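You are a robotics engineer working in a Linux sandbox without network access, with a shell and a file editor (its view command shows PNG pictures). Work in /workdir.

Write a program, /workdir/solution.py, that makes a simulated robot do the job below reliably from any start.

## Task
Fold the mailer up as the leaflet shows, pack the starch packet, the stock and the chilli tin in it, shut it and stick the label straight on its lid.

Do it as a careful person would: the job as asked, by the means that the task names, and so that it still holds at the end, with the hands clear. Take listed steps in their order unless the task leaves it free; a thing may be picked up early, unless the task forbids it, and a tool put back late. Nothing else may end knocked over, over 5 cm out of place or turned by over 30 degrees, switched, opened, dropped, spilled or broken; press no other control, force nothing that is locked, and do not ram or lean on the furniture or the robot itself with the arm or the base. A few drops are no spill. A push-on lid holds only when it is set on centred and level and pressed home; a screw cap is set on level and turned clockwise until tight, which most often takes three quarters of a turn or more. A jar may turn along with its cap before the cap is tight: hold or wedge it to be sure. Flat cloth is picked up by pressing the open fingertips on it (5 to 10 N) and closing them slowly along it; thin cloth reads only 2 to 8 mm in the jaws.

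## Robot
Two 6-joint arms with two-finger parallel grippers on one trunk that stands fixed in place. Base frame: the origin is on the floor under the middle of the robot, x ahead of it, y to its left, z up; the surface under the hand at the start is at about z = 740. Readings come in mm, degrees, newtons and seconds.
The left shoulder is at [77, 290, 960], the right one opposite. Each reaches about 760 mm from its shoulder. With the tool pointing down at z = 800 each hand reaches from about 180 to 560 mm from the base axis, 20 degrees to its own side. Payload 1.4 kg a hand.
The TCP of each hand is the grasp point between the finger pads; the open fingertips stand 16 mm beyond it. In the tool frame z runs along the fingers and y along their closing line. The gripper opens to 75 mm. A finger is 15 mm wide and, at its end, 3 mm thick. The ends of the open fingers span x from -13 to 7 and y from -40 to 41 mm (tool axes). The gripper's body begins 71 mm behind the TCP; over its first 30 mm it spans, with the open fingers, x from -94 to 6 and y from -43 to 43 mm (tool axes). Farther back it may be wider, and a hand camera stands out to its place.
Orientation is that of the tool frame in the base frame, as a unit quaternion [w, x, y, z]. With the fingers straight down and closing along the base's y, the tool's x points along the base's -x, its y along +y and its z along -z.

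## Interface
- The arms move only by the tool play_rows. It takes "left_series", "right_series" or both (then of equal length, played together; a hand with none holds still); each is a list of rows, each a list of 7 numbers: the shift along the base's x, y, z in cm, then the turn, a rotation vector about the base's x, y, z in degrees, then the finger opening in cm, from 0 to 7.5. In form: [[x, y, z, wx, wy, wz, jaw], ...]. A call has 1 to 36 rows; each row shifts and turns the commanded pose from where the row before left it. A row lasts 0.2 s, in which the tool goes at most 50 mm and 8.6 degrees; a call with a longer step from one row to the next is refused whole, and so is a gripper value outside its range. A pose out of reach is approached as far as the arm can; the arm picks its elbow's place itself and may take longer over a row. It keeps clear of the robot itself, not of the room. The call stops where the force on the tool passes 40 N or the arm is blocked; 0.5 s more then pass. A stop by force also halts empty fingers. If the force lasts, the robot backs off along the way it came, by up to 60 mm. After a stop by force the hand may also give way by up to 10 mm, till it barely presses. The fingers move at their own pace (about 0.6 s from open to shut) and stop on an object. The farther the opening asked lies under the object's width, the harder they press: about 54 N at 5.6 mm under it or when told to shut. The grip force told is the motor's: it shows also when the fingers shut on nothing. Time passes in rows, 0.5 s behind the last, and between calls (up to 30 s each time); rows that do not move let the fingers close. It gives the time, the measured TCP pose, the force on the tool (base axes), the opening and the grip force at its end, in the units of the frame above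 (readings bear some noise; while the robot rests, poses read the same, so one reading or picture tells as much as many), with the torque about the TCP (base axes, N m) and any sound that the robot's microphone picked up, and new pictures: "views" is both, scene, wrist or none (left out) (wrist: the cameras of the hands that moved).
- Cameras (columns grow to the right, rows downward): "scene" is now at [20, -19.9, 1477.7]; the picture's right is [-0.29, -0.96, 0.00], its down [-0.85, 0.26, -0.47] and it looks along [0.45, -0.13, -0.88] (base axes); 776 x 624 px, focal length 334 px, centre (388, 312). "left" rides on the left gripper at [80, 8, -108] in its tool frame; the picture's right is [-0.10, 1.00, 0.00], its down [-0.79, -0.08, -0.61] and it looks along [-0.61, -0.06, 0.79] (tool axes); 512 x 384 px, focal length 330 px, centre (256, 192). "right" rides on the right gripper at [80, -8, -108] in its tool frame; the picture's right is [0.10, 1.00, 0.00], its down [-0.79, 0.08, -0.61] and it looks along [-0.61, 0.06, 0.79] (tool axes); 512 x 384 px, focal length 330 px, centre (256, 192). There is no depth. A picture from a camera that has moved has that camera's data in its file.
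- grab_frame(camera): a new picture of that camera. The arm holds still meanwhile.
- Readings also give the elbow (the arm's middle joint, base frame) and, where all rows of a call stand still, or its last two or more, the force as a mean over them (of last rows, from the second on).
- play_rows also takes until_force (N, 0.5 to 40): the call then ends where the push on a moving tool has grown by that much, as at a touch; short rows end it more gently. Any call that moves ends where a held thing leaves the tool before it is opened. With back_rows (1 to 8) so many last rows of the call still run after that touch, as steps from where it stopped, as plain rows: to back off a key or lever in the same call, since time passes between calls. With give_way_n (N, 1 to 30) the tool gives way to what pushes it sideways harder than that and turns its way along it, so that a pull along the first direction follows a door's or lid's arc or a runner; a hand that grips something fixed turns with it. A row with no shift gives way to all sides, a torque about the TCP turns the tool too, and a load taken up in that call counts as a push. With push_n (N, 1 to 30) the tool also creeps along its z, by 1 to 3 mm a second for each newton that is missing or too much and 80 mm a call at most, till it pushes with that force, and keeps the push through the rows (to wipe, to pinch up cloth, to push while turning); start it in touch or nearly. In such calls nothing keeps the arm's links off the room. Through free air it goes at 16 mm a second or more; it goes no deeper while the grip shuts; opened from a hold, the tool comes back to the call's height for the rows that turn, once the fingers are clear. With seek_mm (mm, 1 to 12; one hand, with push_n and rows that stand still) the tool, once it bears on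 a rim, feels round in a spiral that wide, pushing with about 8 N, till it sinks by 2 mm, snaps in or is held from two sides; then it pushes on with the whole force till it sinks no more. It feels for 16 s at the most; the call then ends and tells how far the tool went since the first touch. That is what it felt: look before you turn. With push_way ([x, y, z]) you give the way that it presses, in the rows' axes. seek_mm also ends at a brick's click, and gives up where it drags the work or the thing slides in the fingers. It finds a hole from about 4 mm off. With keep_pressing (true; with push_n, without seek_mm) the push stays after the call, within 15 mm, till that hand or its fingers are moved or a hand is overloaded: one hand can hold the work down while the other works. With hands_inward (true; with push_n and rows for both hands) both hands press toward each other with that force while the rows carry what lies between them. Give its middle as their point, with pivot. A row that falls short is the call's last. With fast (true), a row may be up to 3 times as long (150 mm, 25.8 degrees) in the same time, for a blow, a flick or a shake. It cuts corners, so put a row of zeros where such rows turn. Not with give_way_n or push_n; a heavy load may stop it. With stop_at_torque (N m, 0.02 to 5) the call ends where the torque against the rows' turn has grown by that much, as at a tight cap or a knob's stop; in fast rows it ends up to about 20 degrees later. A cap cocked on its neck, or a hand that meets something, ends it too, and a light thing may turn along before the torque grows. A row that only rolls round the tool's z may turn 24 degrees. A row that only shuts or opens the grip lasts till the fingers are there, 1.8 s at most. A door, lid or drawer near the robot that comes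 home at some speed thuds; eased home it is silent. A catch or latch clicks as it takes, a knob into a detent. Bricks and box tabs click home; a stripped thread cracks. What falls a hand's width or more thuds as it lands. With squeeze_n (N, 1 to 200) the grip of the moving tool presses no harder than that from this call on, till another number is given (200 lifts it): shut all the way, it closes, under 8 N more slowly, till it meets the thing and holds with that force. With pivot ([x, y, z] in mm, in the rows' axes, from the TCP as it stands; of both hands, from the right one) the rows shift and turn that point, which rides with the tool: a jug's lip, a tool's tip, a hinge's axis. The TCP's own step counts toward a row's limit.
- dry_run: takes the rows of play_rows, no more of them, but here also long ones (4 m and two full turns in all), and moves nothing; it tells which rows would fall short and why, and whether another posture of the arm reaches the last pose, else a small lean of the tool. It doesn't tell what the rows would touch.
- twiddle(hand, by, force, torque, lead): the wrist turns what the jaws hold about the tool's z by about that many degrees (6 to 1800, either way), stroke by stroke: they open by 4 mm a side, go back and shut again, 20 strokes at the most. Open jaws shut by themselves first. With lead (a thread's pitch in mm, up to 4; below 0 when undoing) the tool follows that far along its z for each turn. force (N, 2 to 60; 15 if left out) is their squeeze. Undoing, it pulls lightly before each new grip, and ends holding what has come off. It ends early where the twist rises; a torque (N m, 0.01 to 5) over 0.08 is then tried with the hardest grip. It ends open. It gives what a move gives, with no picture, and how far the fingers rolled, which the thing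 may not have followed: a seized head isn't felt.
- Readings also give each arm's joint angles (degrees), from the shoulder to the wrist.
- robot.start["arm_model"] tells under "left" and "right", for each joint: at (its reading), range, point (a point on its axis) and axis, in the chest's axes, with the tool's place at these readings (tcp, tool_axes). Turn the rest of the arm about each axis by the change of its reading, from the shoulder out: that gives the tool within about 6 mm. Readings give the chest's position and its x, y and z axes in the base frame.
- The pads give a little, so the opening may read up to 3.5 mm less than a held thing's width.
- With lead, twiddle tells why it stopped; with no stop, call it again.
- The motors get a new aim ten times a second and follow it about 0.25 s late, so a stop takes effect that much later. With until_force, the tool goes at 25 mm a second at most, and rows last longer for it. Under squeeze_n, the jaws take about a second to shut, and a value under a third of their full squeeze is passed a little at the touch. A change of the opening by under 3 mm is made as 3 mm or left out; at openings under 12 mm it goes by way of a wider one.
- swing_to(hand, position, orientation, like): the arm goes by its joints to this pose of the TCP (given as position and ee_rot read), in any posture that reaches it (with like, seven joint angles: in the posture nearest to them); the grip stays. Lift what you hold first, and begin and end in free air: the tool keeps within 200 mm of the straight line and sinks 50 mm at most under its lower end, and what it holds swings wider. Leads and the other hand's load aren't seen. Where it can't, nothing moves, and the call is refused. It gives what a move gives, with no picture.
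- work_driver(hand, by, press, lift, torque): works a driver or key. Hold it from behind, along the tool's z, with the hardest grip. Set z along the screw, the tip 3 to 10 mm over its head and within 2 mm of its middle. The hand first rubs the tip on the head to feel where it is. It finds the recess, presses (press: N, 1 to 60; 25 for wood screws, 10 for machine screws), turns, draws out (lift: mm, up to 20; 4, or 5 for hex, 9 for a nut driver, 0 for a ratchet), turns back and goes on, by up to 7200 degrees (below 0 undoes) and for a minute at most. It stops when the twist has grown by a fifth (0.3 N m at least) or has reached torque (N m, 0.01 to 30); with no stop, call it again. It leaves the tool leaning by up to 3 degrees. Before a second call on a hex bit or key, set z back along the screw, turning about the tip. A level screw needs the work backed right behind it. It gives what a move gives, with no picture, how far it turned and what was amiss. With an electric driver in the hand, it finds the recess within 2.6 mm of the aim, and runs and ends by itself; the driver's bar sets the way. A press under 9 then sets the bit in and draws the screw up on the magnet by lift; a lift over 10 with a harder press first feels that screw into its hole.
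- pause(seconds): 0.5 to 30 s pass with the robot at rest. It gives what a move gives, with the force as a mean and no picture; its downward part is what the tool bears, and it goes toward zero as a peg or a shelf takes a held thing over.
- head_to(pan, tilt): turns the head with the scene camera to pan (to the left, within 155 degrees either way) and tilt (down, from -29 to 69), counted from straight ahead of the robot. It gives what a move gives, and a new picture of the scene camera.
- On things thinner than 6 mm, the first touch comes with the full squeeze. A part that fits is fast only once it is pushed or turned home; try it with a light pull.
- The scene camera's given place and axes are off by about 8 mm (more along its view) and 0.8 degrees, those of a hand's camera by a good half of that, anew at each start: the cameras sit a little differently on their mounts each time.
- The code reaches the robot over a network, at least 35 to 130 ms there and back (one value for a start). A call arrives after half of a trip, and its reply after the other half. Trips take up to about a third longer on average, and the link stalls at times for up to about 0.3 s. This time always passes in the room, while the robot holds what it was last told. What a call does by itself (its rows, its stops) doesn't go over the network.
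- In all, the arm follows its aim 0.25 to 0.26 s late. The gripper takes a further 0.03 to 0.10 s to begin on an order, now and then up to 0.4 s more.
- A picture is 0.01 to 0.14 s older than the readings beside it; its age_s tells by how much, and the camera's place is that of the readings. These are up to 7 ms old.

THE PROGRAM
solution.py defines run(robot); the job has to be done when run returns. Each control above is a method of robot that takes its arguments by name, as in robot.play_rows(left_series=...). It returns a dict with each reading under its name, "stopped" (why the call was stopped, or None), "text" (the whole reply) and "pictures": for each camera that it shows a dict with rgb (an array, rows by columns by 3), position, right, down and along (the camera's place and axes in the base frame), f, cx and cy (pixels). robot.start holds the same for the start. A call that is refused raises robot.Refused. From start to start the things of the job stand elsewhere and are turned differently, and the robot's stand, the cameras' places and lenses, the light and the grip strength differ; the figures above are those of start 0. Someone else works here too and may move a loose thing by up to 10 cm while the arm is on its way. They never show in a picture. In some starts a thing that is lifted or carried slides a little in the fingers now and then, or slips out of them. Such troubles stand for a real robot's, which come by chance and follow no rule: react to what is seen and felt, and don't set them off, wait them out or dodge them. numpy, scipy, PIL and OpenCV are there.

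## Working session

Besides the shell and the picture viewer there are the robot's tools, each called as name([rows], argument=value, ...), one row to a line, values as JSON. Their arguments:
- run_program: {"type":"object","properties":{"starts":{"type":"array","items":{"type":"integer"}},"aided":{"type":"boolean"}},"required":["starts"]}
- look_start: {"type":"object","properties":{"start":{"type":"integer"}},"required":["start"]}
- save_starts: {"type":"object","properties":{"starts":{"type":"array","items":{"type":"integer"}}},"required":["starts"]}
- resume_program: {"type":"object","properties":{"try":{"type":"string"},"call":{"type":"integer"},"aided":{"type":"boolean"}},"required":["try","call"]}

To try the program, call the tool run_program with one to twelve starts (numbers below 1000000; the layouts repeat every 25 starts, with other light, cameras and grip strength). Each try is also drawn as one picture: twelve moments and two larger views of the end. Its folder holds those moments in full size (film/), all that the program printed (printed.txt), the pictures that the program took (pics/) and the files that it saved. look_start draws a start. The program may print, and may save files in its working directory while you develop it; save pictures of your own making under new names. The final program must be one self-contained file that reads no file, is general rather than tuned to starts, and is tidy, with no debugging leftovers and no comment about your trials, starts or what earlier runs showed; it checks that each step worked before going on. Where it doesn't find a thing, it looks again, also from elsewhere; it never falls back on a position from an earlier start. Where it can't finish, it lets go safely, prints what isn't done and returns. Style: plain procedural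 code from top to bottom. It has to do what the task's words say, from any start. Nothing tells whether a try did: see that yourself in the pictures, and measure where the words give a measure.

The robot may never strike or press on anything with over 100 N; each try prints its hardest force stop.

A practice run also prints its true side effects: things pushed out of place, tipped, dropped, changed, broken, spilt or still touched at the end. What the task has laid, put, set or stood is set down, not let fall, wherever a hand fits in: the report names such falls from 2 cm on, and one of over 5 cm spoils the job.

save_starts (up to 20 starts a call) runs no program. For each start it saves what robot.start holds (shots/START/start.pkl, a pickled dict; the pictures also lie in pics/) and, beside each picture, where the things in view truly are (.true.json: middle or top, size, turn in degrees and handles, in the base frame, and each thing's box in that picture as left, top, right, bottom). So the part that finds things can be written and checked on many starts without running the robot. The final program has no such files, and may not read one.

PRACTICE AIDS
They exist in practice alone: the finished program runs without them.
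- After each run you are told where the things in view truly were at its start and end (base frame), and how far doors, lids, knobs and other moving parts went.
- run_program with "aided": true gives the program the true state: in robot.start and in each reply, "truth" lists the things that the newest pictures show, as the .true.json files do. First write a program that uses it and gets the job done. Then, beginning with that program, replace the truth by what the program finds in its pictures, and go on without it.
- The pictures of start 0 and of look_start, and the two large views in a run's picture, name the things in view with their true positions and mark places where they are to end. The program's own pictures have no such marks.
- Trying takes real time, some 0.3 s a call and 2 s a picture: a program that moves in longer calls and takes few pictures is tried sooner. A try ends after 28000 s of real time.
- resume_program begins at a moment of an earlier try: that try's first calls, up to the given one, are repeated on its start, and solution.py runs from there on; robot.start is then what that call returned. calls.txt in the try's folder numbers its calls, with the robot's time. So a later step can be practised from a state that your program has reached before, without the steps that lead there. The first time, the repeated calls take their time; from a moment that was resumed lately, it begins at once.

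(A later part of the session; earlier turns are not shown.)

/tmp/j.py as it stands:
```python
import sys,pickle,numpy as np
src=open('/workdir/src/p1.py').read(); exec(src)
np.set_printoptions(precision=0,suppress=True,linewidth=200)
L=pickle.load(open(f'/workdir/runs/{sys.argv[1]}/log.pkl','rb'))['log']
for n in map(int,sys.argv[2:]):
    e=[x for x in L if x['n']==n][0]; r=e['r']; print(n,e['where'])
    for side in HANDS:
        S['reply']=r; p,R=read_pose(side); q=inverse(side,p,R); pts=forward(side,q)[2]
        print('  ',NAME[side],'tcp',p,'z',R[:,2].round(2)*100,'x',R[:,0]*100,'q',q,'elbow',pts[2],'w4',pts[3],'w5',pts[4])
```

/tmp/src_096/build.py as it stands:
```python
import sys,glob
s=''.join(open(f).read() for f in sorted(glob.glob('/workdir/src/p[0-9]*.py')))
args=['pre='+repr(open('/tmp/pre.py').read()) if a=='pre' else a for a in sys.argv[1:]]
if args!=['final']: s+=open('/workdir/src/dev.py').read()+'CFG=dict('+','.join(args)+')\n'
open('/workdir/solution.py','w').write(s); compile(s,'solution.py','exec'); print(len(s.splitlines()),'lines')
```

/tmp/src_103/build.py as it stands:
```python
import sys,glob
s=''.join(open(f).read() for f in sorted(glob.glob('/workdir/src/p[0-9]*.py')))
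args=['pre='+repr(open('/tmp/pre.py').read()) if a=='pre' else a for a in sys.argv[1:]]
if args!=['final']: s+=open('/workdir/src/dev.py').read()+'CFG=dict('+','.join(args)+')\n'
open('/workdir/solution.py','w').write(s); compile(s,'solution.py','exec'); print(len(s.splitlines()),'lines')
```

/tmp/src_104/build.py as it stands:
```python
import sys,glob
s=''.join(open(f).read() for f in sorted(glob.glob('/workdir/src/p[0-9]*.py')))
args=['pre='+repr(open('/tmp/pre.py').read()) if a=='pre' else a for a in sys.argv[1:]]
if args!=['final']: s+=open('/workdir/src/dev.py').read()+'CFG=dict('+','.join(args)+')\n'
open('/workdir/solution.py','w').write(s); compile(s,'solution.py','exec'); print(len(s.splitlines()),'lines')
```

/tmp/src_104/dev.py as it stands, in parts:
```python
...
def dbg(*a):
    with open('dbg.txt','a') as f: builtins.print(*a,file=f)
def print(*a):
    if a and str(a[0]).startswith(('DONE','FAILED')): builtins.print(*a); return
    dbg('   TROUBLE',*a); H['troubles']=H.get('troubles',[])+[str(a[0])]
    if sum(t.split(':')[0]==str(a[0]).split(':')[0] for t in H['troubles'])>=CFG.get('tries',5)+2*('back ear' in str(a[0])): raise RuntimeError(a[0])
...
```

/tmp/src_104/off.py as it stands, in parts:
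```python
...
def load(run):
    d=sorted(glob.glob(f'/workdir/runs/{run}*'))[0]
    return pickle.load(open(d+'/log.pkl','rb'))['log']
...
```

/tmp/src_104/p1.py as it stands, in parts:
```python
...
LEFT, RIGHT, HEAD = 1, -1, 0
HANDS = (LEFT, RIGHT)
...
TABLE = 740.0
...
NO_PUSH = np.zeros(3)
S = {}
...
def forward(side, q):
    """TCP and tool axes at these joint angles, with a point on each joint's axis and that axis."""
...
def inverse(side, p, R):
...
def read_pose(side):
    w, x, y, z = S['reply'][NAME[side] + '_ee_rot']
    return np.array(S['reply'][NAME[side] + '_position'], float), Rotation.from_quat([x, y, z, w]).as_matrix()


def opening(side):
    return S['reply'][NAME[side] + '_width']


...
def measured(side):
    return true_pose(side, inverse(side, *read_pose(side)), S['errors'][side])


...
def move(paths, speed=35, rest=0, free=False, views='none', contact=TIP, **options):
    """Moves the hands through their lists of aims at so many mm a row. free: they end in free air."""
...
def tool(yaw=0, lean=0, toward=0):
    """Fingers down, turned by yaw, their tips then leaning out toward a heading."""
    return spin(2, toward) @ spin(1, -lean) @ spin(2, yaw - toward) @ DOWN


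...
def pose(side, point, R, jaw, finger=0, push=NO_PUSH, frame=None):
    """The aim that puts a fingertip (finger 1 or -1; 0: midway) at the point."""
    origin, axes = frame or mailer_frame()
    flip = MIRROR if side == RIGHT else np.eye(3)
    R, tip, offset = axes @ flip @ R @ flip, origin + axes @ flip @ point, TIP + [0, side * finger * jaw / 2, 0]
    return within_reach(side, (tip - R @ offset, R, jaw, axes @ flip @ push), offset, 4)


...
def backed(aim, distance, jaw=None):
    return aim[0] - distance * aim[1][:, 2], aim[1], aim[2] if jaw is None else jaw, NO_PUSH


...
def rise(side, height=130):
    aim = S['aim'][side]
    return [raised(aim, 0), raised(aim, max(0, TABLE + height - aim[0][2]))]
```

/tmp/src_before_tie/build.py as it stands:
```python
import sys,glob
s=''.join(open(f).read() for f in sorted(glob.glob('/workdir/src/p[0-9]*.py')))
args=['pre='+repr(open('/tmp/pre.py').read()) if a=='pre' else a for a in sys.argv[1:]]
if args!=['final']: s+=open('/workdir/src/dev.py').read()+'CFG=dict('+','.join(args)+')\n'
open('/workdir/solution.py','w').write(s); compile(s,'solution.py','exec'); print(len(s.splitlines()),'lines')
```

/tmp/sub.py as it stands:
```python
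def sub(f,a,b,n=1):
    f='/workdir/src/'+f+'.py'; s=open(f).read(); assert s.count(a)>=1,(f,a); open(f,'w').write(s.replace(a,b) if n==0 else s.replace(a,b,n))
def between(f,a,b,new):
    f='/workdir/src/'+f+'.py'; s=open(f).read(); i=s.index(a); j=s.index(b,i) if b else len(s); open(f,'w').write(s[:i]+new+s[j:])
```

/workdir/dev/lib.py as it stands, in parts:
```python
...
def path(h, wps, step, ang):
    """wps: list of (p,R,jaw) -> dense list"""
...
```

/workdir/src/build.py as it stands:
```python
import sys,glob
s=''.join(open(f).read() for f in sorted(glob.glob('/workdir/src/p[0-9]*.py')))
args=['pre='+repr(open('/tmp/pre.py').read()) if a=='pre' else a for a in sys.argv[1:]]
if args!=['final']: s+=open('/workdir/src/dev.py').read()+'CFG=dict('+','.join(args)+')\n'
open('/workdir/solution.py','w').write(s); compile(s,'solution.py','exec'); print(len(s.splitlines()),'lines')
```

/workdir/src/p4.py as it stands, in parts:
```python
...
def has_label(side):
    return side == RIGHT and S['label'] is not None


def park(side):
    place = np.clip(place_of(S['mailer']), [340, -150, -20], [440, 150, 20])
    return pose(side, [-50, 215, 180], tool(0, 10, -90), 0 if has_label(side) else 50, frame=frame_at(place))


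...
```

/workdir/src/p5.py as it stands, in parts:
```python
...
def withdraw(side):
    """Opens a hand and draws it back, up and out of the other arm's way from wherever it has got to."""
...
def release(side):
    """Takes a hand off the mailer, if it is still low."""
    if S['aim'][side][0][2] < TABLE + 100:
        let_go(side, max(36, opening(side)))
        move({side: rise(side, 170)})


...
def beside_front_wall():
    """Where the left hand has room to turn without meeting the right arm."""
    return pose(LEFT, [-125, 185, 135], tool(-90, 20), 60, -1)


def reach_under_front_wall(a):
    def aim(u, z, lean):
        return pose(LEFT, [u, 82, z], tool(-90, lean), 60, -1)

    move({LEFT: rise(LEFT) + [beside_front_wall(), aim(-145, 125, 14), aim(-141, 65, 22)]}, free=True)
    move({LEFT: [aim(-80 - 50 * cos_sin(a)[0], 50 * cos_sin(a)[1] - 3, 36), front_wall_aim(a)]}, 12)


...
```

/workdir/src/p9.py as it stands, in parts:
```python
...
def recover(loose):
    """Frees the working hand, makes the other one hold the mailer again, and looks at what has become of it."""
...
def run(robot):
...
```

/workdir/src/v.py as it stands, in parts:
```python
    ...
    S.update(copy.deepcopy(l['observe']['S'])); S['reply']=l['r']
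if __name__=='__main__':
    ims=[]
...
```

```bash
cd /workdir && head -50 runs/106_start480/dbg.txt | cut -c1-190 | sed -E 's/ (sta|sto|chi)\[[^]]*\]//g'
```

```text
=== raise the front wall: call 127 t=329.4
#128 release/let_go:785 L[-70 76 75]e[11 8 5]F[-1 2 1]w60 R[-6 -55 81]e[0 -1 -2]F[1 -1 -1]w44 M[35 2 -14]t20 FW=53 BW=32 LBE=88 RBE=91
#129 raise_front_wall/release:805 R[-7 -56 152]e[-1 -2 -2]F[-2 0 -2]w44 M[35 2 -14]t20
#130 raise_front_wall/hold_down:759 R[2 -53 25]e[0 -1 0]F[-3 -1 1]w44 M[33 2 -14]t16
#131 raise_front_wall/hold_down:760 R[4 -53 9]e[2 0 6]F[-1 0 3]w44 M[34 3 -15]t5
#132 hold_down/hold:748 R[2 -53 1]e[0 -1 -2]F[0 0 27]w44 M[34 3 -15] FW=64
#133 release/let_go:785 L[-137 50 123]e[1 0 -1]F[1 3 -2]w60 M[34 3 -15] FW=53
#134 raise_front_wall/release:805 L[-137 50 158]e[1 0 -2]F[0 0 -2]w60 M[34 3 -15]
#135 raise_front_wall/reach_under_front_wall:958 L[-167 77 136]e[-4 34 60]F[-2 4 -1]w60 M[34 3 -15]
   >> left hand out of reach, approached as far as the arm can row 10 (row 10: the arm would meet the other arm; short by 9.0 mm and 1.0 degrees)
#136 raise_front_wall/reach_under_front_wall:958 L[-167 77 136]e[-4 34 60]F[-1 4 0]w60 M[34 3 -15]
   >> left hand out of reach, approached as far as the arm can row 1 (row 1: the arm would meet the other arm; short by 36.0 mm and 2.0 degrees)
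   TROUBLE raise the front wall: a pose is out of reach
#137 recover/withdraw:795 L[-168 77 138]e[15 4 -56]F[-1 4 0]w60 M[34 3 -15]
   >> left hand out of reach, approached as far as the arm can row 4 (row 4: the arm would meet the other arm; short by 13.0 mm and 1.0 degrees)
#138 recover/withdraw:795 L[-167 76 139]e[16 3 -55]F[0 3 0]w60 M[34 3 -15]
   >> left hand out of reach, approached as far as the arm can row 1 (row 1: the arm would meet the other arm; short by 16.0 mm and 1.0 degrees)
#139 recover/withdraw:798 L[-167 76 139]e[-22 -70 -31]F[0 2 -1]w60 M[34 3 -15]
   >> left hand out of reach, approached as far as the arm can row 2 (row 2: the arm would meet the other arm; short by 21.0 mm and 1.0 degrees)
#140 recover/hold_on:754 R[2 -53 1]e[0 0 -2]F[0 0 26]w44 M[34 3 -15]
#141 recover/look:666 L[-167 76 139]e[-32 -111 -41]F[-1 2 -1]w60 M[34 3 -15]
   >> left hand out of reach, approached as far as the arm can row 3 (row 3: the arm would meet the other arm; short by 12.0 mm and 7.0 degrees)
#142 recover/look:666 L[-167 76 139]e[-32 -111 -41]F[-1 3 0]w60 M[34 3 -15]
   >> left hand out of reach, approached as far as the arm can row 1 (row 1: the arm would meet the other arm; short by 17.0 mm and 9.0 degrees)
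   TROUBLE raise the front wall: a pose is out of reach
#143 recover/withdraw:795 L[-167 76 139]e[16 4 -58]F[-1 2 -1]w60 M[34 3 -15]
   >> left hand out of reach, approached as far as the arm can row 4 (row 4: the arm would meet the other arm; short by 21.0 mm and 1.0 degrees)
#144 recover/withdraw:798 L[-167 76 139]e[-22 -71 -31]F[0 3 -1]w60 M[34 3 -15]
   >> left hand out of reach, approached as far as the arm can row 2 (row 2: the arm would meet the other arm; short by 22.0 mm and 1.0 degrees)
#145 recover/hold_on:754 R[2 -53 1]e[0 0 -2]F[0 0 26]w44 M[34 3 -15]
#146 recover/look:666 L[-167 76 139]e[-32 -112 -41]F[-2 2 0]w60 M[34 3 -15]
   >> left hand out of reach, approached as far as the arm can row 3 (row 3: the arm would meet the other arm; short by 12.0 mm and 7.0 degrees)
#147 recover/look:666 L[-167 76 139]e[-32 -111 -41]F[-1 2 -1]w60 M[34 3 -15]
   >> left hand out of reach, approached as far as the arm can row 1 (row 1: the arm would meet the other arm; short by 17.0 mm and 9.0 degrees)
   TROUBLE raise the front wall: a pose is out of reach
#148 recover/withdraw:795 L[-168 76 139]e[16 4 -58]F[0 2 -1]w60 M[34 3 -15]
   >> left hand out of reach, approached as far as the arm can row 4 (row 4: the arm would meet the other arm; short by 18.0 mm and 1.0 degrees)
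#149 recover/withdraw:798 L[-168 76 139]e[-22 -71 -31]F[-1 2 -1]w60 M[34 3 -15]
   >> left hand out of reach, approached as far as the arm can row 2 (row 2: the arm would meet the other arm; short by 21.0 mm and 1.0 degrees)
#150 recover/hold_on:754 R[2 -53 1]e[0 0 -2]F[0 0 26]w44 M[34 3 -15]
#151 recover/look:666 L[-168 76 139]e[-32 -112 -41]F[0 2 0]w60 M[34 3 -15]
   >> left hand out of reach, approached as far as the arm can row 3 (row 3: the arm would meet the other arm; short by 12.0 mm and 7.0 degrees)
#152 recover/look:666 L[-168 76 139]e[-32 -112 -41]F[-1 3 0]w60 M[34 3 -15]
   >> left hand out of reach, approached as far as the arm can row 1 (row 1: the arm would meet the other arm; short by 17.0 mm and 8.0 degrees)
   TROUBLE raise the front wall: a pose is out of reach
#153 recover/withdraw:795 L[-168 75 139]e[16 4 -58]F[0 2 0]w60 M[34 3 -15]
   >> left hand out of reach, approached as far as the arm can row 4 (row 4: the arm would meet the other arm; short by 18.0 mm and 1.0 degrees)
#154 recover/withdraw:798 L[-168 75 139]e[-22 -71 -31]F[-1 1 -1]w60 M[34 3 -15]
   >> left hand out of reach, approached as far as the arm can row 2 (row 2: the arm would meet the other arm; short by 21.0 mm and 1.0 degrees)
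#155 recover/hold_on:754 R[2 -53 1]e[0 0 -2]F[0 0 27]w44 M[34 3 -15]
```

```bash
cd /workdir && cat > /tmp/e.py <<'EOF'
import sys; sys.path.insert(0,'/tmp')
from sub import *
between('p5',"def withdraw(side):","def release(side):",'''def withdraw(side):
    """Opens a hand and draws it back, up and out of the other arm's way from wherever it has got to."""
    S['holds'].pop(side, None)
    aim = S['aim'][side] = *measured(side), opening(side), NO_PUSH
    jaw = 0 if has_label(side) else max(36, opening(side))
    if aim[0][2] < TABLE + 170 or jaw > aim[2]:
        with suppress(Trouble):
            move({side: [backed(aim, 0, jaw)] * 3 + [backed(aim, 60, jaw)]}, 15)
    with suppress(Trouble):
        move({side: rise(side, 170)}, 20)
    with suppress(Trouble):
        move({side: [(0.4 * S['aim'][side][0] + 0.6 * park(side)[0], *S['aim'][side][1:])]}, 20)


''')
EOF
python3 /tmp/e.py && sed -n '/^def withdraw/,/^def place_of/p' src/p5.py; cat > /tmp/pre.py <<'EOF'
S['tries']=1; recover(['front','back']); S['tries']=0
EOF
python3 src/build.py pre override=False "until='fold the left side wall'"
```

```text
def withdraw(side):
    """Opens a hand and draws it back, up and out of the other arm's way from wherever it has got to."""
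    S['holds'].pop(side, None)
    aim = S['aim'][side] = *measured(side), opening(side), NO_PUSH
    jaw = 0 if has_label(side) else max(36, opening(side))
    if aim[0][2] < TABLE + 170 or jaw > aim[2]:
        with suppress(Trouble):
            move({side: [backed(aim, 0, jaw)] * 3 + [backed(aim, 60, jaw)]}, 15)
    with suppress(Trouble):
        move({side: rise(side, 170)}, 20)
    with suppress(Trouble):
        move({side: [(0.4 * S['aim'][side][0] + 0.6 * park(side)[0], *S['aim'][side][1:])]}, 20)


def release(side):
    """Takes a hand off the mailer, if it is still low."""
    if S['aim'][side][0][2] < TABLE + 100:
        let_go(side, max(36, opening(side)))
        move({side: rise(side, 170)})


def place_of(x):
1910 lines
```

resume_program(try="105_start480", call=127, aided=true)

```text
start 480: the program ran to its end; ended at 471 s after 64 calls; force stops 0; side effects: kit box is still touched; picture: runs/107_start480/film.png
truly, at the start (base frame, mm): mailer middle [452.0, -178.0, 741.0], turned -30.0 degrees; starch packet middle [394.0, 234.0, 754.0], turned -69.0 degrees; mailer inside top [454.0, -175.0, 743.0], turned -30.0 degrees; stock middle [478.0, 262.0, 754.0], turned -69.0 degrees; chilli tin middle [307.0, 206.0, 754.0], turned -72.0 degrees; label middle [375.0, -459.0, 815.0], turned -108.0 degrees; mailer left inner wall middle [254.0, -62.0, 741.0], turned to 0.0 degrees (shut 90.0, open 0.0); label feeder middle [409.0, -470.0, 777.0], turned -108.0 degrees; mailer left back ear middle [382.0, -25.0, 741.0], turned to 0.0 degrees (shut 90.0, open 0.0); mailer left wall top middle [288.0, -82.0, 741.0], turned to 0.0 degrees (shut 90.0, open 0.0); mailer left lid wing middle [439.0, 55.0, 741.0], turned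 to 0.0 degrees (shut 90.0, open 0.0); mailer left outer wall middle [322.0, -102.0, 741.0], turned to 0.0 degrees (shut 90.0, open 0.0); white goods tray middle [391.0, 233.0, 747.0], turned -72.0 degrees; mailer left front ear middle [284.0, -192.0, 741.0], turned to -0.0 degrees (shut 90.0, open 0.0); mailer back wall middle [501.0, -94.0, 741.0], turned to -0.0 degrees (shut 90.0, open 0.0); mailer front wall middle [402.0, -263.0, 741.0], turned to 0.0 degrees (shut 90.0, open 0.0)
truly, at the end (base frame, mm): mailer middle [415.0, -127.0, 741.0], turned -85.0 degrees; mailer inside top [419.0, -126.0, 743.0], turned -85.0 degrees; chilli tin middle [304.0, 213.0, 754.0], turned -73.0 degrees; mailer right back ear middle [501.0, -229.0, 784.0], turned to 90.6 degrees (shut 90.0, open 0.0); mailer back wall middle [508.0, -119.0, 761.0], turned to 32.2 degrees (shut 90.0, open 0.0); mailer right outer wall middle [428.0, -276.0, 742.0], turned to 0.4 degrees (shut 90.0, open 0.0); mailer front wall middle [331.0, -134.0, 770.0], turned to 50.9 degrees (shut 90.0, open 0.0); mailer left front ear middle [320.0, 3.0, 769.0], turned to -0.0 degrees (shut 90.0, open 0.0); mailer right front ear middle [344.0, -271.0, 769.0], turned to 0.9 degrees (shut 90.0, open 0.0); mailer right wall top middle [432.0, -316.0, 742.0], turned to -0.0 degrees (shut 90.0, open 0.0); mailer lid middle [589.0, -112.0, 812.0], turned to -0.0 degrees (shut 90.0, open 0.0); mailer left back ear middle [482.0, -9.0, 784.0], turned to 87.7 degrees (shut 90.0, open 0.0); mailer right lid wing middle [600.0, -240.0, 812.0], turned to 0.1 degrees (shut 90.0, open 0.0); mailer right inner wall middle [435.0, -355.0, 742.0], turned to -0.0 degrees (shut 90.0, open 0.0); mailer left outer wall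 middle [402.0, 23.0, 742.0], turned to 0.1 degrees (shut 90.0, open 0.0); mailer left wall top middle [399.0, 63.0, 742.0], turned to 0.5 degrees (shut 90.0, open 0.0)
truly, parts that move: mailer left inner wall turns from 90 (shut) to 0 (open) degrees: 0 at the start, 0 to 0.6 on the way, 0.5 at the end; mailer left back ear turns from 90 (shut) to 0 (open) degrees: 0 at the start, 0 to 87.7 on the way, 87.7 at the end; mailer left wall top turns from 90 (shut) to 0 (open) degrees: 0 at the start, 0 to 0.5 on the way, 0.5 at the end; mailer left lid wing turns from 90 (shut) to 0 (open) degrees: 0 at the start, 0 to 0.3 on the way, 0.3 at the end; mailer left outer wall turns from 90 (shut) to 0 (open) degrees: 0 at the start, 0 to 0.1 on the way, 0.1 at the end; mailer left front ear turns from 90 (shut) to 0 (open) degrees: -0 at the start, -0 to -0 on the way, -0 at the end; mailer back wall turns from 90 (shut) to 0 (open) degrees: -0 at the start, -0 to 32.5 on the way, 32.2 at the end; mailer front wall turns from 90 (shut) to 0 (open) degrees: 0 at the start, 0 to 103.7 on the way, 50.9 at the end
FAILED raise the front wall: RuntimeError('raise the front wall: a pose is out of reach')
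```

```bash
cd /workdir && head -60 runs/107_start480/dbg.txt | cut -c1-170 | sed -E 's/ (sta|sto|chi)\[[^]]*\]//g'
```

```text
=== pre
#128 recover/withdraw:795 L[-74 82 109]e[1 -1 -2]F[0 3 -1]w60 R[14 -51 -1]e[-8 0 -4]F[5 0 28]w44 M[2 -1 -1] FW=51 BW=32 LBE=88 RBE=91
#129 recover/withdraw:797 L[-75 83 157]e[0 -1 -2]F[-1 4 -1]w60 M[2 -1 -1]
#130 recover/withdraw:799 L[-53 165 175]e[1 0 0]F[0 -3 -1]w60 M[2 -1 -1]
#131 recover/hold_on:754 R[18 -51 1]e[-4 -1 -2]F[0 0 27]w44 M[2 -1 -1]
#132 recover/look:666 L[-53 214 180]e[1 -1 0]F[3 -2 1]w51 M[2 -1 -1]
   see q=0.66 at [ 415. -126.    5.] err[-0.6  1.8  0.6]  2.2s
=== raise the front wall: call 132 t=339.9
#133 release/let_go:785 R[13 -52 81]e[-2 -1 -2]F[0 0 -2]w44 M[1 -2 -1]
#134 raise_front_wall/release:806 R[13 -53 152]e[-2 -2 -2]F[1 0 -1]w44 M[1 -2 -1]
#135 raise_front_wall/hold_down:759 R[23 -52 24]e[0 -2 -1]F[2 1 1]w44 M[1 -2 -1]
#136 raise_front_wall/hold_down:760 R[23 -51 4]e[0 -1 1]F[-2 -1 3]w44 M[1 -2 -1]
#137 hold_down/hold:748 R[21 -50 1]e[-2 0 -2]F[-1 -2 27]w44 M[1 -2 -1]
#138 raise_front_wall/reach_under_front_wall:959 L[-111 119 137]e[3 37 60]F[-1 5 -1]w60 M[1 -2 -1]
   >> left hand out of reach, approached as far as the arm can row 19 (row 19: the arm would meet the other arm; short by 10.0 mm and 1.0 degrees)
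#139 raise_front_wall/reach_under_front_wall:959 L[-111 119 137]e[3 36 61]F[-1 4 -1]w60 M[1 -2 -1]
   >> left hand out of reach, approached as far as the arm can row 1 (row 1: the arm would meet the other arm; short by 38.0 mm and 2.0 degrees)
   TROUBLE raise the front wall: a pose is out of reach
#140 recover/withdraw:795 L[-112 118 142]e[16 0 -53]F[0 2 0]w60 M[1 -2 -1]
   >> left hand out of reach, approached as far as the arm can row 4 (row 4: the arm would meet the other arm; short by 14.0 mm and 1.0 degrees)
#141 recover/withdraw:795 L[-112 118 142]e[16 0 -53]F[-1 3 -1]w60 M[1 -2 -1]
   >> left hand out of reach, approached as far as the arm can row 1 (row 1: the arm would meet the other arm; short by 20.0 mm and 1.0 degrees)
#142 recover/withdraw:797 L[-112 118 142]e[0 0 -13]F[0 3 -1]w60 M[1 -2 -1]
   >> left hand out of reach, approached as far as the arm can row 2 (row 2: the arm would meet the other arm; short by 19.0 mm and 1.0 degrees)
#143 recover/withdraw:799 L[-76 179 164]e[-3 -1 -1]F[1 -3 1]w60 M[1 -2 -1]
#144 recover/hold_on:754 R[21 -50 1]e[-3 0 -2]F[-1 -2 27]w44 M[1 -2 -1]
#145 recover/look:666 L[-56 215 179]e[-3 -1 -1]F[4 -2 1]w51 M[1 -2 -1]
   see q=0.67 at [ 416. -126.    5.] err[-0.3  2.   0.6]  1.8s
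#146 release/let_go:785 R[14 -50 82]e[-2 0 -1]F[0 0 -1]w44 M[0 -2 -1]
#147 raise_front_wall/release:806 R[14 -50 153]e[-2 0 -1]F[-1 -1 -2]w44 M[0 -2 -1]
#148 raise_front_wall/hold_down:759 R[23 -49 25]e[0 0 0]F[-3 -1 2]w44 M[0 -2 -1]
#149 raise_front_wall/hold_down:760 R[24 -49 4]e[0 0 1]F[0 0 2]w44 M[0 -2 -1]
#150 hold_down/hold:748 R[20 -49 1]e[-3 0 -2]F[0 0 27]w44 M[0 -2 -1]
#151 raise_front_wall/reach_under_front_wall:959 L[-112 119 137]e[3 36 61]F[-2 6 0]w60 M[0 -2 -1]
   >> left hand out of reach, approached as far as the arm can row 19 (row 19: the arm would meet the other arm; short by 10.0 mm and 1.0 degrees)
#152 raise_front_wall/reach_under_front_wall:959 L[-111 119 136]e[3 36 60]F[-1 2 -1]w60 M[0 -2 -1]
   >> left hand out of reach, approached as far as the arm can row 1 (row 1: the arm would meet the other arm; short by 38.0 mm and 2.0 degrees)
   TROUBLE raise the front wall: a pose is out of reach
#153 recover/withdraw:795 L[-112 119 139]e[15 0 -55]F[-2 3 -2]w60 M[0 -2 -1]
   >> left hand out of reach, approached as far as the arm can row 4 (row 4: the arm would meet the other arm; short by 16.0 mm and 1.0 degrees)
#154 recover/withdraw:797 L[-112 119 139]e[0 0 -16]F[-1 3 0]w60 M[0 -2 -1]
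   >> left hand out of reach, approached as far as the arm can row 2 (row 2: the arm would meet the other arm; short by 21.0 mm and 1.0 degrees)
#155 recover/withdraw:799 L[-75 179 163]e[-2 -2 -1]F[2 -4 1]w60 M[0 -2 -1]
#156 recover/hold_on:754 R[20 -49 1]e[-3 1 -2]F[0 -1 27]w44 M[0 -2 -1]
#157 recover/look:666 L[-55 215 179]e[-3 -2 -1]F[1 -1 -1]w51 M[0 -2 -1]
   see q=0.66 at [ 415. -125.    5.] err[-0.5  2.1  0.6]  2.4s
#158 release/let_go:785 R[15 -49 81]e[-2 1 -2]F[2 0 -2]w44 M[0 -2 -1]
#159 raise_front_wall/release:806 R[15 -50 152]e[-2 0 -2]F[0 0 -2]w44 M[0 -2 -1]
#160 raise_front_wall/hold_down:759 R[23 -49 26]e[0 1 1]F[-2 -1 1]w44 M[0 -2 -1]
#161 raise_front_wall/hold_down:760 R[22 -49 3]e[-2 0 0]F[-3 0 3]w44 M[0 -2 -1]
#162 hold_down/hold:748 R[19 -49 1]e[-4 1 -2]F[-1 0 26]w44 M[0 -2 -1]
#163 raise_front_wall/reach_under_front_wall:959 L[-109 121 138]e[5 38 61]F[-1 3 0]w60 M[0 -2 -1]
   >> left hand out of reach, approached as far as the arm can row 19 (row 19: the arm would meet the other arm; short by 12.0 mm and 1.0 degrees)
#164 raise_front_wall/reach_under_front_wall:959 L[-109 121 138]e[5 38 61]F[0 3 0]w60 M[0 -2 -1]
   >> left hand out of reach, approached as far as the arm can row 1 (row 1: the arm would meet the other arm; short by 39.0 mm and 2.0 degrees)
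   TROUBLE raise the front wall: a pose is out of reach
#165 recover/withdraw:795 L[-111 121 140]e[16 0 -55]F[0 3 -2]w60 M[0 -2 -1]
   >> left hand out of reach, approached as far as the arm can row 4 (row 4: the arm would meet the other arm; short by 15.0 mm and 1.0 degrees)
#166 recover/withdraw:795 L[-111 121 140]e[16 0 -55]F[0 2 -1]w60 M[0 -2 -1]
   >> left hand out of reach, approached as far as the arm can row 1 (row 1: the arm would meet the other arm; short by 15.0 mm and 1.0 degrees)
```

```bash
cd /workdir && cat > /tmp/meet.py <<'EOF'
import sys,pickle,numpy as np,glob,subprocess
exec(open('/workdir/src/p1.py').read())
np.set_printoptions(precision=0,suppress=True,linewidth=220)
def caps(side,p,R):
    q=inverse(side,p,R); pts=forward(side,q)[2]
    return dict(up=(pts[1],pts[2]),fore=(pts[2],pts[3]),wr=(pts[3],pts[4]),hand=(pts[4],p+R@[0,0,-71]),body=(p+R@[-20,0,-100],p+R@[-70,0,-100]),cam=(p+R@[80,side*8,-108],)*2)
def dist(a,b):
    t=np.linspace(0,1,30)[:,None]; A=a[0]+t*(a[1]-a[0]); B=b[0]+t*(b[1]-b[0]); return np.linalg.norm(A[:,None]-B,axis=2).min()
if __name__=='__main__':
  files=subprocess.run("grep -l 'meet the other' /workdir/runs/*/dbg.txt",shell=True,capture_output=True,text=True).stdout.split()
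  seen=[]
  for f in files:
    try: L=pickle.load(open(f.replace('dbg.txt','log.pkl'),'rb'))['log']
    except Exception: continue
    for e in L:
        r=e['r']
        if any('meet the other' in str(v) for k,v in r.items() if 'out of reach' in k):
            S['reply']=r; P={s:read_pose(s) for s in HANDS}
            key=np.r_[P[1][0],P[-1][0]]
            if any(np.abs(key-k).max()<15 for k in seen): continue
            seen.append(key)
            C={s:caps(s,*P[s]) for s in HANDS}
            d=sorted((dist(a,b),n,m) for n,a in C[1].items() for m,b in C[-1].items())
            print(f.split('/')[3],e['n'],e['where'][-28:],' '.join(f'{n}-{m}:{x:.0f}' for x,n,m in d[:6]))
EOF
python3 /tmp/meet.py; python3 /tmp/j.py 107_start480 138
```

```text
138 raise_front_wall/reach_under_front_wall:959
   left tcp [282. -30. 893.] z [ 28.  -2. -96.] x [-10.  99.  -5.] q [ 64.  31.  86.  54. 104. -21.] elbow [ 128.  160. 1186.] w4 [ 236.  -60. 1128.] w5 [ 241.  -70. 1055.]
   right tcp [ 440. -178.  757.] z [   4.   -3. -100.] x [-99. -12.  -4.] q [18. 49. 86. 43. 92. 10.] elbow [ 270. -234. 1132.] w4 [ 474. -169.  999.] w5 [ 477. -168.  925.]Traceback (most recent call last):
  File "/tmp/meet.py", line 24, in <module>
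    print(f.split('/')[3],e['n'],e['where'][-28:],' '.join(f'{n}-{m}:{x:.0f}' for x,n,m in d[:6]))
                                 ~^^^^^^^^^
KeyError: 'where'
```

```bash
cd /workdir && sed -i "s/e\['where'\]\[-28:\]/e.get('where','')[-28:]/; s/e\['n'\],/e.get('n'),/" /tmp/meet.py && python3 /tmp/meet.py
```

```text
030_start2 61  body-body:90 hand-body:111 wr-body:111 fore-wr:128 wr-wr:128 wr-hand:128
030_start2 73  body-body:89 body-hand:120 body-wr:120 wr-fore:136 wr-wr:136 hand-wr:136
056_start8 9  body-body:118 hand-body:158 wr-body:158 body-hand:160 body-wr:160 hand-hand:171
057_start0 8 survey/calibrate:612 body-body:103 body-hand:135 body-wr:135 hand-hand:141 hand-wr:141 wr-hand:141
057_start12 8 survey/calibrate:612 body-body:93 body-hand:135 body-wr:135 hand-body:139 wr-body:140 hand-hand:149
057_start14 8 survey/calibrate:612 body-body:102 hand-body:135 wr-body:135 hand-hand:142 hand-wr:142 wr-hand:142
057_start2 8 survey/calibrate:612 body-body:102 body-hand:137 body-wr:137 hand-body:147 wr-body:148 hand-hand:149
057_start7 8 survey/calibrate:612 body-body:104 hand-body:146 wr-body:146 body-hand:148 body-wr:149 hand-hand:160
058_start0 65 raise_front_wall:819 wr-cam:120 hand-cam:120 body-cam:121 fore-cam:137 body-hand:162 hand-hand:179
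082_start100 132 release/let_go:751 cam-body:110 hand-body:112 body-body:118 wr-body:123 hand-hand:129 hand-wr:129
082_start100 133 release/let_go:751 cam-body:104 hand-body:125 body-body:129 hand-wr:133 wr-wr:133 hand-hand:135
082_start100 137 recover/withdraw:763 cam-body:113 hand-body:127 body-body:132 hand-wr:136 wr-wr:136 hand-hand:137
082_start101 148 release/let_go:751 cam-body:117 hand-body:122 body-body:128 wr-body:131 wr-wr:135 wr-hand:136
082_start101 155 recover/withdraw:763 cam-body:111 hand-body:124 body-body:129 wr-wr:132 wr-fore:132 fore-fore:132
082_start103 127 release/let_go:751 cam-body:104 hand-body:118 body-body:123 wr-body:129 wr-wr:131 wr-hand:132
082_start103 133 recover/withdraw:761 cam-body:92 hand-body:107 body-body:119 hand-wr:119 wr-wr:119 wr-fore:120
082_start105 124 lift_front_wall/fold:809 cam-body:73 cam-hand:124 cam-wr:135 hand-body:136 body-body:144 hand-hand:160
082_start108 127 release/let_go:751 cam-body:107 hand-body:123 body-body:128 wr-body:134 wr-wr:141 wr-hand:141
082_start108 130 recover/withdraw:763 hand-body:104 cam-body:104 body-body:115 hand-wr:125 wr-wr:125 hand-hand:125
082_start116 129 release/let_go:751 cam-body:113 hand-body:121 body-body:127 wr-body:130 hand-hand:136 hand-wr:136
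082_start120 134 release/let_go:751 cam-body:104 hand-body:124 body-body:129 wr-body:136 wr-wr:139 wr-hand:140
082_start120 140 recover/withdraw:763 cam-body:96 hand-body:108 body-body:119 hand-wr:123 wr-wr:123 wr-fore:125
082_start121 127 release/let_go:751 cam-body:100 hand-body:119 body-body:125 wr-wr:129 fore-wr:129 fore-fore:129
082_start121 128 release/let_go:751 cam-body:94 wr-fore:125 wr-wr:125 fore-fore:126 fore-wr:126 hand-body:126
082_start121 130 recover/withdraw:761 cam-body:91 hand-body:113 wr-fore:116 wr-wr:116 hand-wr:117 hand-fore:117
082_start123 124 hold_back_wall/pinch:743 cam-body:96 cam-hand:108 cam-wr:108 cam-fore:141 hand-body:142 hand-hand:158
083_start102 294 stick_label:1594 body-fore:100 body-wr:121 hand-fore:148 hand-wr:159 body-hand:163 wr-fore:165
083_start102 302 stick_label:1594 body-fore:94 body-wr:103 body-hand:145 hand-fore:145 hand-body:149 hand-wr:151
083_start104 73 recover/look:642 body-fore:136 body-wr:153 wr-fore:163 fore-fore:165 hand-fore:166 body-hand:178
100_start414 308 lay_label:1701 hand-cam:107 body-body:110 body-hand:110 hand-hand:110 hand-body:116 body-wr:128
100_start414 316 lay_label:1702 body-body:149 body-hand:150 body-wr:154 hand-hand:166 hand-body:168 hand-wr:185
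104_start405 113 raise_front_wall/look:662 body-fore:158 wr-fore:170 body-cam:172 fore-fore:173 hand-fore:173 wr-up:175
104_start405 124 l/reach_under_front_wall:947 body-fore:146 body-wr:170 hand-fore:172 wr-fore:172 fore-fore:193 body-hand:193
104_start413 24 fold_back_ear/hold_down:755 body-body:120 body-hand:130 hand-hand:132 hand-body:136 wr-hand:143 hand-wr:144
105_start480 131 recover/look:666 body-fore:141 wr-up:158 wr-fore:158 hand-up:159 hand-fore:160 fore-fore:162
106_start480 135 l/reach_under_front_wall:958 body-fore:165 wr-fore:170 hand-fore:172 wr-up:173 fore-fore:174 fore-up:175
```

```bash
cd /workdir && cat > /tmp/e.py <<'EOF'
import sys; sys.path.insert(0,'/tmp')
from sub import *
sub('p5',"pose(LEFT, [-125, 185, 135], tool(-90, 20), 60, -1)","pose(LEFT, [-135, 185, 125], tool(-90, 22), 60, -1)")
sub('p5',"aim(-145, 125, 14), aim(-141, 65, 22)]","aim(-143, 86, 23), aim(-141, 65, 22)]")
EOF
python3 /tmp/e.py; python3 src/build.py pre override=False "until='fold the left side wall'"
```

```text
1910 lines
```

resume_program(try="105_start480", call=127, aided=true)

```text
start 480: the program crashed; ended at 329 s after 0 calls; force stops 0; side effects: kit box is still touched; kit box front is still touched; picture: runs/108_start480/film.png
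truly, at the start (base frame, mm): mailer middle [452.0, -178.0, 741.0], turned -30.0 degrees; starch packet middle [394.0, 234.0, 754.0], turned -69.0 degrees; mailer inside top [454.0, -175.0, 743.0], turned -30.0 degrees; stock middle [478.0, 262.0, 754.0], turned -69.0 degrees; chilli tin middle [307.0, 206.0, 754.0], turned -72.0 degrees; label middle [375.0, -459.0, 815.0], turned -108.0 degrees; mailer left inner wall middle [254.0, -62.0, 741.0], turned to 0.0 degrees (shut 90.0, open 0.0); label feeder middle [409.0, -470.0, 777.0], turned -108.0 degrees; mailer left back ear middle [382.0, -25.0, 741.0], turned to 0.0 degrees (shut 90.0, open 0.0); mailer left wall top middle [288.0, -82.0, 741.0], turned to 0.0 degrees (shut 90.0, open 0.0); mailer left lid wing middle [439.0, 55.0, 741.0], turned to 0.0 degrees (shut 90.0, open 0.0); mailer left outer wall middle [322.0, -102.0, 741.0], turned to 0.0 degrees (shut 90.0, open 0.0); white goods tray middle [391.0, 233.0, 747.0], turned -72.0 degrees; mailer left front ear middle [284.0, -192.0, 741.0], turned to -0.0 degrees (shut 90.0, open 0.0); mailer back wall middle [501.0, -94.0, 741.0], turned to -0.0 degrees (shut 90.0, open 0.0); mailer front wall middle [402.0, -263.0, 741.0], turned to 0.0 degrees (shut 90.0, open 0.0)
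truly, at the end (base frame, mm): mailer middle [416.0, -127.0, 741.0], turned -85.0 degrees; mailer inside top [420.0, -126.0, 743.0], turned -85.0 degrees; stock middle [476.0, 264.0, 754.0], turned -71.0 degrees; mailer left front ear middle [350.0, 6.0, 776.0], turned to -0.0 degrees (shut 90.0, open 0.0); mailer back wall middle [508.0, -119.0, 761.0], turned to 32.5 degrees (shut 90.0, open 0.0); mailer front wall middle [363.0, -131.0, 777.0], turned to 103.7 degrees (shut 90.0, open 0.0); mailer right outer wall middle [429.0, -276.0, 742.0], turned to 0.5 degrees (shut 90.0, open 0.0); mailer left outer wall middle [402.0, 23.0, 742.0], turned to 0.1 degrees (shut 90.0, open 0.0); mailer right front ear middle [375.0, -268.0, 776.0], turned to 1.0 degrees (shut 90.0, open 0.0); mailer left back ear middle [482.0, -9.0, 784.0], turned to 87.7 degrees (shut 90.0, open 0.0); mailer right wall top middle [432.0, -316.0, 742.0], turned to 0.0 degrees (shut 90.0, open 0.0); mailer lid middle [588.0, -111.0, 813.0], turned to 0.2 degrees (shut 90.0, open 0.0); mailer right inner wall middle [436.0, -355.0, 742.0], turned to -0.0 degrees (shut 90.0, open 0.0); mailer right lid wing middle [600.0, -240.0, 813.0], turned to 0.2 degrees (shut 90.0, open 0.0); mailer left lid wing middle [577.0, 17.0, 813.0], turned to 0.3 degrees (shut 90.0, open 0.0); mailer tuck flap middle [666.0, -105.0, 863.0], turned to 0.1 degrees (shut 90.0, open 0.0)
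truly, parts that move: mailer left inner wall turns from 90 (shut) to 0 (open) degrees: 0 at the start, 0 to 0 on the way, 0 at the end; mailer left back ear turns from 90 (shut) to 0 (open) degrees: 0 at the start, 0 to 87.7 on the way, 87.7 at the end; mailer left wall top turns from 90 (shut) to 0 (open) degrees: 0 at the start, 0 to 0 on the way, 0 at the end; mailer left lid wing turns from 90 (shut) to 0 (open) degrees: 0 at the start, 0 to 0.3 on the way, 0.3 at the end; mailer left outer wall turns from 90 (shut) to 0 (open) degrees: 0 at the start, 0 to 0.1 on the way, 0.1 at the end; mailer left front ear turns from 90 (shut) to 0 (open) degrees: -0 at the start, -0 to -0 on the way, -0 at the end; mailer back wall turns from 90 (shut) to 0 (open) degrees: -0 at the start, -0 to 32.5 on the way, 32.5 at the end; mailer front wall turns from 90 (shut) to 0 (open) degrees: 0 at the start, 0 to 103.7 on the way, 103.7 at the end
Traceback (most recent call last):
  File "solution.py", line 1891, in run
    S.update(found['S']); H.update(found['H']); first=([n for n,*_ in STEPS]+['end']).index(CFG.get('first',found['step'])); w.start=robot.start
                                                      ~~~~~~~~~~~~~~~~~~~~~~~~~~~~~~~~~~~~~^^^^^^^^^^^^^^^^^^^^^^^^^^^^^^^^
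ValueError: '' is not in list
```

```bash
cd /workdir && head -50 runs/108_start480/dbg.txt | cut -c1-150 | sed -E 's/ (sta|sto|chi)\[[^]]*\]//g'
```

```text
head: cannot open 'runs/108_start480/dbg.txt' for reading: No such file or directory
```

```bash
cd /workdir && python3 src/build.py pre override=False "first='raise the front wall'" "until='fold the left side wall'"
```

```text
1910 lines
```

resume_program(try="105_start480", call=127, aided=true)

```text
start 480: the program ran to its end; ended at 455 s after 44 calls; force stops 0; side effects: kit box right side is still touched; kit box right inner is still touched; picture: runs/109_start480/film.png
truly, at the start (base frame, mm): mailer middle [452.0, -178.0, 741.0], turned -30.0 degrees; starch packet middle [394.0, 234.0, 754.0], turned -69.0 degrees; mailer inside top [454.0, -175.0, 743.0], turned -30.0 degrees; stock middle [478.0, 262.0, 754.0], turned -69.0 degrees; chilli tin middle [307.0, 206.0, 754.0], turned -72.0 degrees; label middle [375.0, -459.0, 815.0], turned -108.0 degrees; mailer left inner wall middle [254.0, -62.0, 741.0], turned to 0.0 degrees (shut 90.0, open 0.0); label feeder middle [409.0, -470.0, 777.0], turned -108.0 degrees; mailer left back ear middle [382.0, -25.0, 741.0], turned to 0.0 degrees (shut 90.0, open 0.0); mailer left wall top middle [288.0, -82.0, 741.0], turned to 0.0 degrees (shut 90.0, open 0.0); mailer left lid wing middle [439.0, 55.0, 741.0], turned to 0.0 degrees (shut 90.0, open 0.0); mailer left outer wall middle [322.0, -102.0, 741.0], turned to 0.0 degrees (shut 90.0, open 0.0); white goods tray middle [391.0, 233.0, 747.0], turned -72.0 degrees; mailer left front ear middle [284.0, -192.0, 741.0], turned to -0.0 degrees (shut 90.0, open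 0.0); mailer back wall middle [501.0, -94.0, 741.0], turned to -0.0 degrees (shut 90.0, open 0.0); mailer front wall middle [402.0, -263.0, 741.0], turned to 0.0 degrees (shut 90.0, open 0.0)
truly, at the end (base frame, mm): mailer middle [417.0, -126.0, 742.0], turned -85.0 degrees; starch packet middle [391.0, 239.0, 754.0], turned -71.0 degrees; mailer inside top [420.0, -126.0, 743.0], turned -85.0 degrees; stock middle [476.0, 264.0, 754.0], turned -71.0 degrees; chilli tin middle [304.0, 213.0, 754.0], turned -73.0 degrees; label middle [375.0, -459.0, 815.0], turned -108.0 degrees; mailer right wall top middle [433.0, -316.0, 741.0], turned to 0.0 degrees (shut 90.0, open 0.0); mailer right outer wall middle [429.0, -276.0, 741.0], turned to -0.0 degrees (shut 90.0, open 0.0); mailer right inner wall middle [436.0, -355.0, 741.0], turned to 0.1 degrees (shut 90.0, open 0.0); mailer right front ear middle [389.0, -241.0, 779.0], turned to 87.0 degrees (shut 90.0, open 0.0); mailer right back ear middle [502.0, -229.0, 784.0], turned to 90.6 degrees (shut 90.0, open 0.0); label feeder middle [409.0, -470.0, 777.0], turned -108.0 degrees; mailer front wall middle [352.0, -132.0, 778.0], turned to 84.3 degrees (shut 90.0, open 0.0); mailer left front ear middle [370.0, -18.0, 779.0], turned to 85.4 degrees (shut 90.0, open 0.0); mailer left inner wall middle [397.0, 102.0, 742.0], turned to 0.0 degrees (shut 90.0, open 0.0); mailer left wall top middle [400.0, 63.0, 742.0], turned to -0.0 degrees (shut 90.0, open 0.0)
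truly, parts that move: mailer left inner wall turns from 90 (shut) to 0 (open) degrees: 0 at the start, -0.1 to 0.6 on the way, 0 at the end; mailer left back ear turns from 90 (shut) to 0 (open) degrees: 0 at the start, 0 to 87.7 on the way, 87.6 at the end; mailer left wall top turns from 90 (shut) to 0 (open) degrees: 0 at the start, 0 to 0.5 on the way, -0 at the end; mailer left lid wing turns from 90 (shut) to 0 (open) degrees: 0 at the start, 0 to 0.3 on the way, 0.3 at the end; mailer left outer wall turns from 90 (shut) to 0 (open) degrees: 0 at the start, 0 to 0.6 on the way, 0 at the end; mailer left front ear turns from 90 (shut) to 0 (open) degrees: -0 at the start, -74.8 to 163.7 on the way, 85.4 at the end; mailer back wall turns from 90 (shut) to 0 (open) degrees: -0 at the start, -0 to 32.6 on the way, 32.6 at the end; mailer front wall turns from 90 (shut) to 0 (open) degrees: 0 at the start, 0 to 160.8 on the way, 84.3 at the end
DONE
```

```bash
cd /workdir && head -50 runs/109_start480/dbg.txt | cut -c1-150 | sed -E 's/ (sta|sto|chi)\[[^]]*\]//g'; tail -1 runs/109_start480/dbg.txt
```

```text
=== pre
#128 recover/withdraw:795 L[-74 83 109]e[1 -1 -2]F[1 2 -1]w60 R[14 -51 -1]e[-8 0 -4]F[5 0 28]w44 M[2 -1 -1] FW=51 BW=32 LBE=88 RBE=91
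#129 recover/withdraw:797 L[-74 82 157]e[0 -1 -3]F[0 1 -2]w60 M[2 -1 -1]
#130 recover/withdraw:799 L[-53 166 175]e[1 0 0]F[1 -4 -1]w60 M[2 -1 -1]
#131 recover/hold_on:754 R[18 -51 1]e[-4 0 -2]F[0 0 26]w44 M[2 -1 -1]
#132 recover/look:666 L[-53 215 180]e[1 -1 0]F[0 -1 0]w51 M[2 -1 -1]
   see q=0.66 at [ 415. -126.    5.] err[-0.7  2.   0.6]  2.3s
=== raise the front wall: call 132 t=339.9
#133 release/let_go:785 R[14 -52 80]e[-1 -1 -3]F[0 0 -2]w44 M[1 -2 -1]
#134 raise_front_wall/release:806 R[12 -52 152]e[-3 -1 -2]F[-1 0 -2]w44 M[1 -2 -1]
#135 raise_front_wall/hold_down:759 R[22 -51 25]e[-1 -1 0]F[0 0 2]w44 M[1 -2 -1]
#136 raise_front_wall/hold_down:760 R[23 -50 3]e[0 0 0]F[0 0 2]w44 M[1 -2 -1]
#137 hold_down/hold:748 R[20 -50 1]e[-3 0 -2]F[0 0 27]w44 M[1 -2 -1]
#138 raise_front_wall/reach_under_front_wall:959 L[-114 84 77]e[0 1 0]F[0 -2 1]w60 M[1 -2 -1]
#139 raise_front_wall/reach_under_front_wall:960 L[-79 83 54]e[-1 0 -1]F[0 3 1]w60 M[1 -2 -1]
#140 raise_front_wall/push_front_wall:943 L[-54 86 73]e[9 3 5]F[-1 -2 -3]w60 R[16 -50 0]e[-7 0 -3]F[3 0 28]w44 M[1 -2 -1] FW=75
#141 raise_front_wall/push_front_wall:943 L[-46 86 75]e[2 3 0]F[-3 -5 -2]w60 R[16 -50 -1]e[-7 0 -4]F[4 -1 27]w44 M[1 -2 -1] FW=85
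#142 raise_front_wall/push_front_wall:943 L[-33 85 71]e[-3 2 -5]F[-6 1 1]w60 R[16 -50 -1]e[-7 -1 -4]F[4 0 28]w44 M[1 -2 -1] FW=102
#143 raise_front_wall/push_front_wall:943 L[-16 86 63]e[-3 2 -6]F[-6 2 4]w60 R[16 -50 -1]e[-7 -1 -4]F[4 0 29]w44 M[1 -2 -1] FW=125
#144 raise_front_wall/push_front_wall:943 L[-9 85 56]e[-7 1 -3]F[-7 2 7]w60 R[17 -50 0]e[-6 0 -3]F[3 0 28]w44 M[1 -2 -1] FW=136 LFE=-3 RFE=-3
#145 raise_front_wall/hold:748 R[22 -49 3]e[-1 0 0]F[-2 0 12]w44 M[1 -2 -1]
#146 raise_front_wall/push_front_wall:943 L[-4 85 48]e[-9 1 -1]F[-9 1 14]w60 R[21 -49 3]e[-2 0 0]F[1 -1 13]w44 M[1 -2 -1] FW=143 LFE=-16 RFE=-16
#147 raise_front_wall/push_front_wall:943 L[-1 85 41]e[-11 1 2]F[-8 -1 18]w59 R[21 -49 3]e[-2 0 0]F[2 -1 14]w44 M[1 -2 -1] FW=148 LFE=-29 RFE=-29
#148 raise_front_wall/push_front_wall:943 L[3 85 29]e[-11 0 0]F[-5 0 26]w59 R[20 -49 3]e[-2 0 0]F[1 0 15]w44 M[2 -2 -1] FW=161 LFE=-75 RFE=-75
#149 raise_front_wall:1008 L[-96 83 111]e[-1 0 -3]F[1 -1 -2]w60 R[20 -50 1]e[-2 0 -2]F[0 0 24]w44 M[2 -2 -1] FW=90 LFE=-38 RFE=-38
#150 raise_front_wall:1009 L[-112 185 136]e[-1 -1 0]F[1 -4 0]w60 M[2 -2 -1]
#151 raise_front_wall/look:666 L[-55 215 181]e[-1 -1 1]F[-1 0 0]w51 M[2 -2 -1]
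   see q=0.66 at [ 416. -126.    5.] err[-1.3  2.   0.7]  5.3s
=== fold the right front ear: call 151 t=382.5
#152 hold_by_side_panel/hold_down:759 L[-29 183 25]e[-1 0 0]F[-1 1 1]w45 M[1 -2 -1]
#153 hold_by_side_panel/hold_down:760 L[-29 184 1]e[-1 0 -2]F[-1 1 1]w45 M[1 -2 -1]
#154 hold_down/hold:748 L[-30 186 -3]e[-2 2 -6]F[1 0 22]w45 M[1 -2 -1]
#155 fold_front_ear:1030 R[-68 -139 87]e[0 -1 -2]F[2 1 1]w66 M[0 -2 -1]
#156 fold_front_ear:1031 R[-81 -145 44]e[1 -1 2]F[1 -2 1]w2.0 M[1 -1 -1]t1 FW=86 RFE=-28
#157 fold_front_ear:1034 R[-57 -71 45]e[2 1 1]F[0 1 0]w2.2 M[1 -1 -1] FW=82 RFE=165
#158 fold_front_ear:1034 R[-57 -71 45]e[2 1 1]F[2 0 -1]w2.2 M[1 -1 -1]
#159 fold_front_ear:1035 R[-26 -112 48]e[1 0 1]F[-1 -1 2]w2.0 M[1 -1 -1] RFE=87
#160 fold_front_ear/let_go:785 R[-25 -112 118]e[-1 1 1]F[-1 0 -2]w36 M[1 -1 -1]
#161 fold_front_ear/look:666 R[-48 -215 181]e[1 0 1]F[1 1 0]w50 M[1 -1 -1]
   see q=0.73 at [ 416. -126.    5.] err[-1.3  0.4  0.6]  1.8s
=== fold the left front ear: call 161 t=421.0
#162 hold_by_side_panel/hold_down:759 R[-25 -180 25]e[-1 2 0]F[-1 0 2]w47 M[1 0 -1]
#163 hold_by_side_panel/hold_down:760 R[-25 -181 3]e[0 1 0]F[0 0 0]w47 M[1 0 -1]
#164 hold_down/hold:748 R[-26 -180 1]e[-2 2 -2]F[1 0 22]w47 M[1 0 -1]
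#165 fold_front_ear:1030 L[-78 105 86]e[0 1 -1]F[0 -2 2]w66 M[1 0 -1]
#166 fold_front_ear:1031 L[-45 139 45]e[1 -3 -1]F[2 -3 0]w2.2 M[1 0 -1] LFE=34
#167 fold_front_ear:1034 L[-61 70 47]e[-1 -2 3]F[-1 2 3]w2.2 M[1 0 -1] FW=79 LFE=164
#168 fold_front_ear:1034 L[-61 70 47]e[-1 -2 3]F[0 2 4]w2.2 M[1 0 -1]
#169 fold_front_ear:1035 L[-29 111 49]e[1 -2 1]F[5 -5 0]w2.0 M[2 0 -1] FW=84 LFE=86
#170 fold_front_ear/let_go:785 L[-28 114 114]e[0 0 -3]F[0 0 -2]w36 M[2 0 -1]
RESULT DONE
```

```bash
cd /workdir && python3 src/build.py final && cp solution.py /tmp/final_110.py && rm -rf /tmp/src_110 && cp -r src /tmp/src_110
```

```text
1807 lines
```

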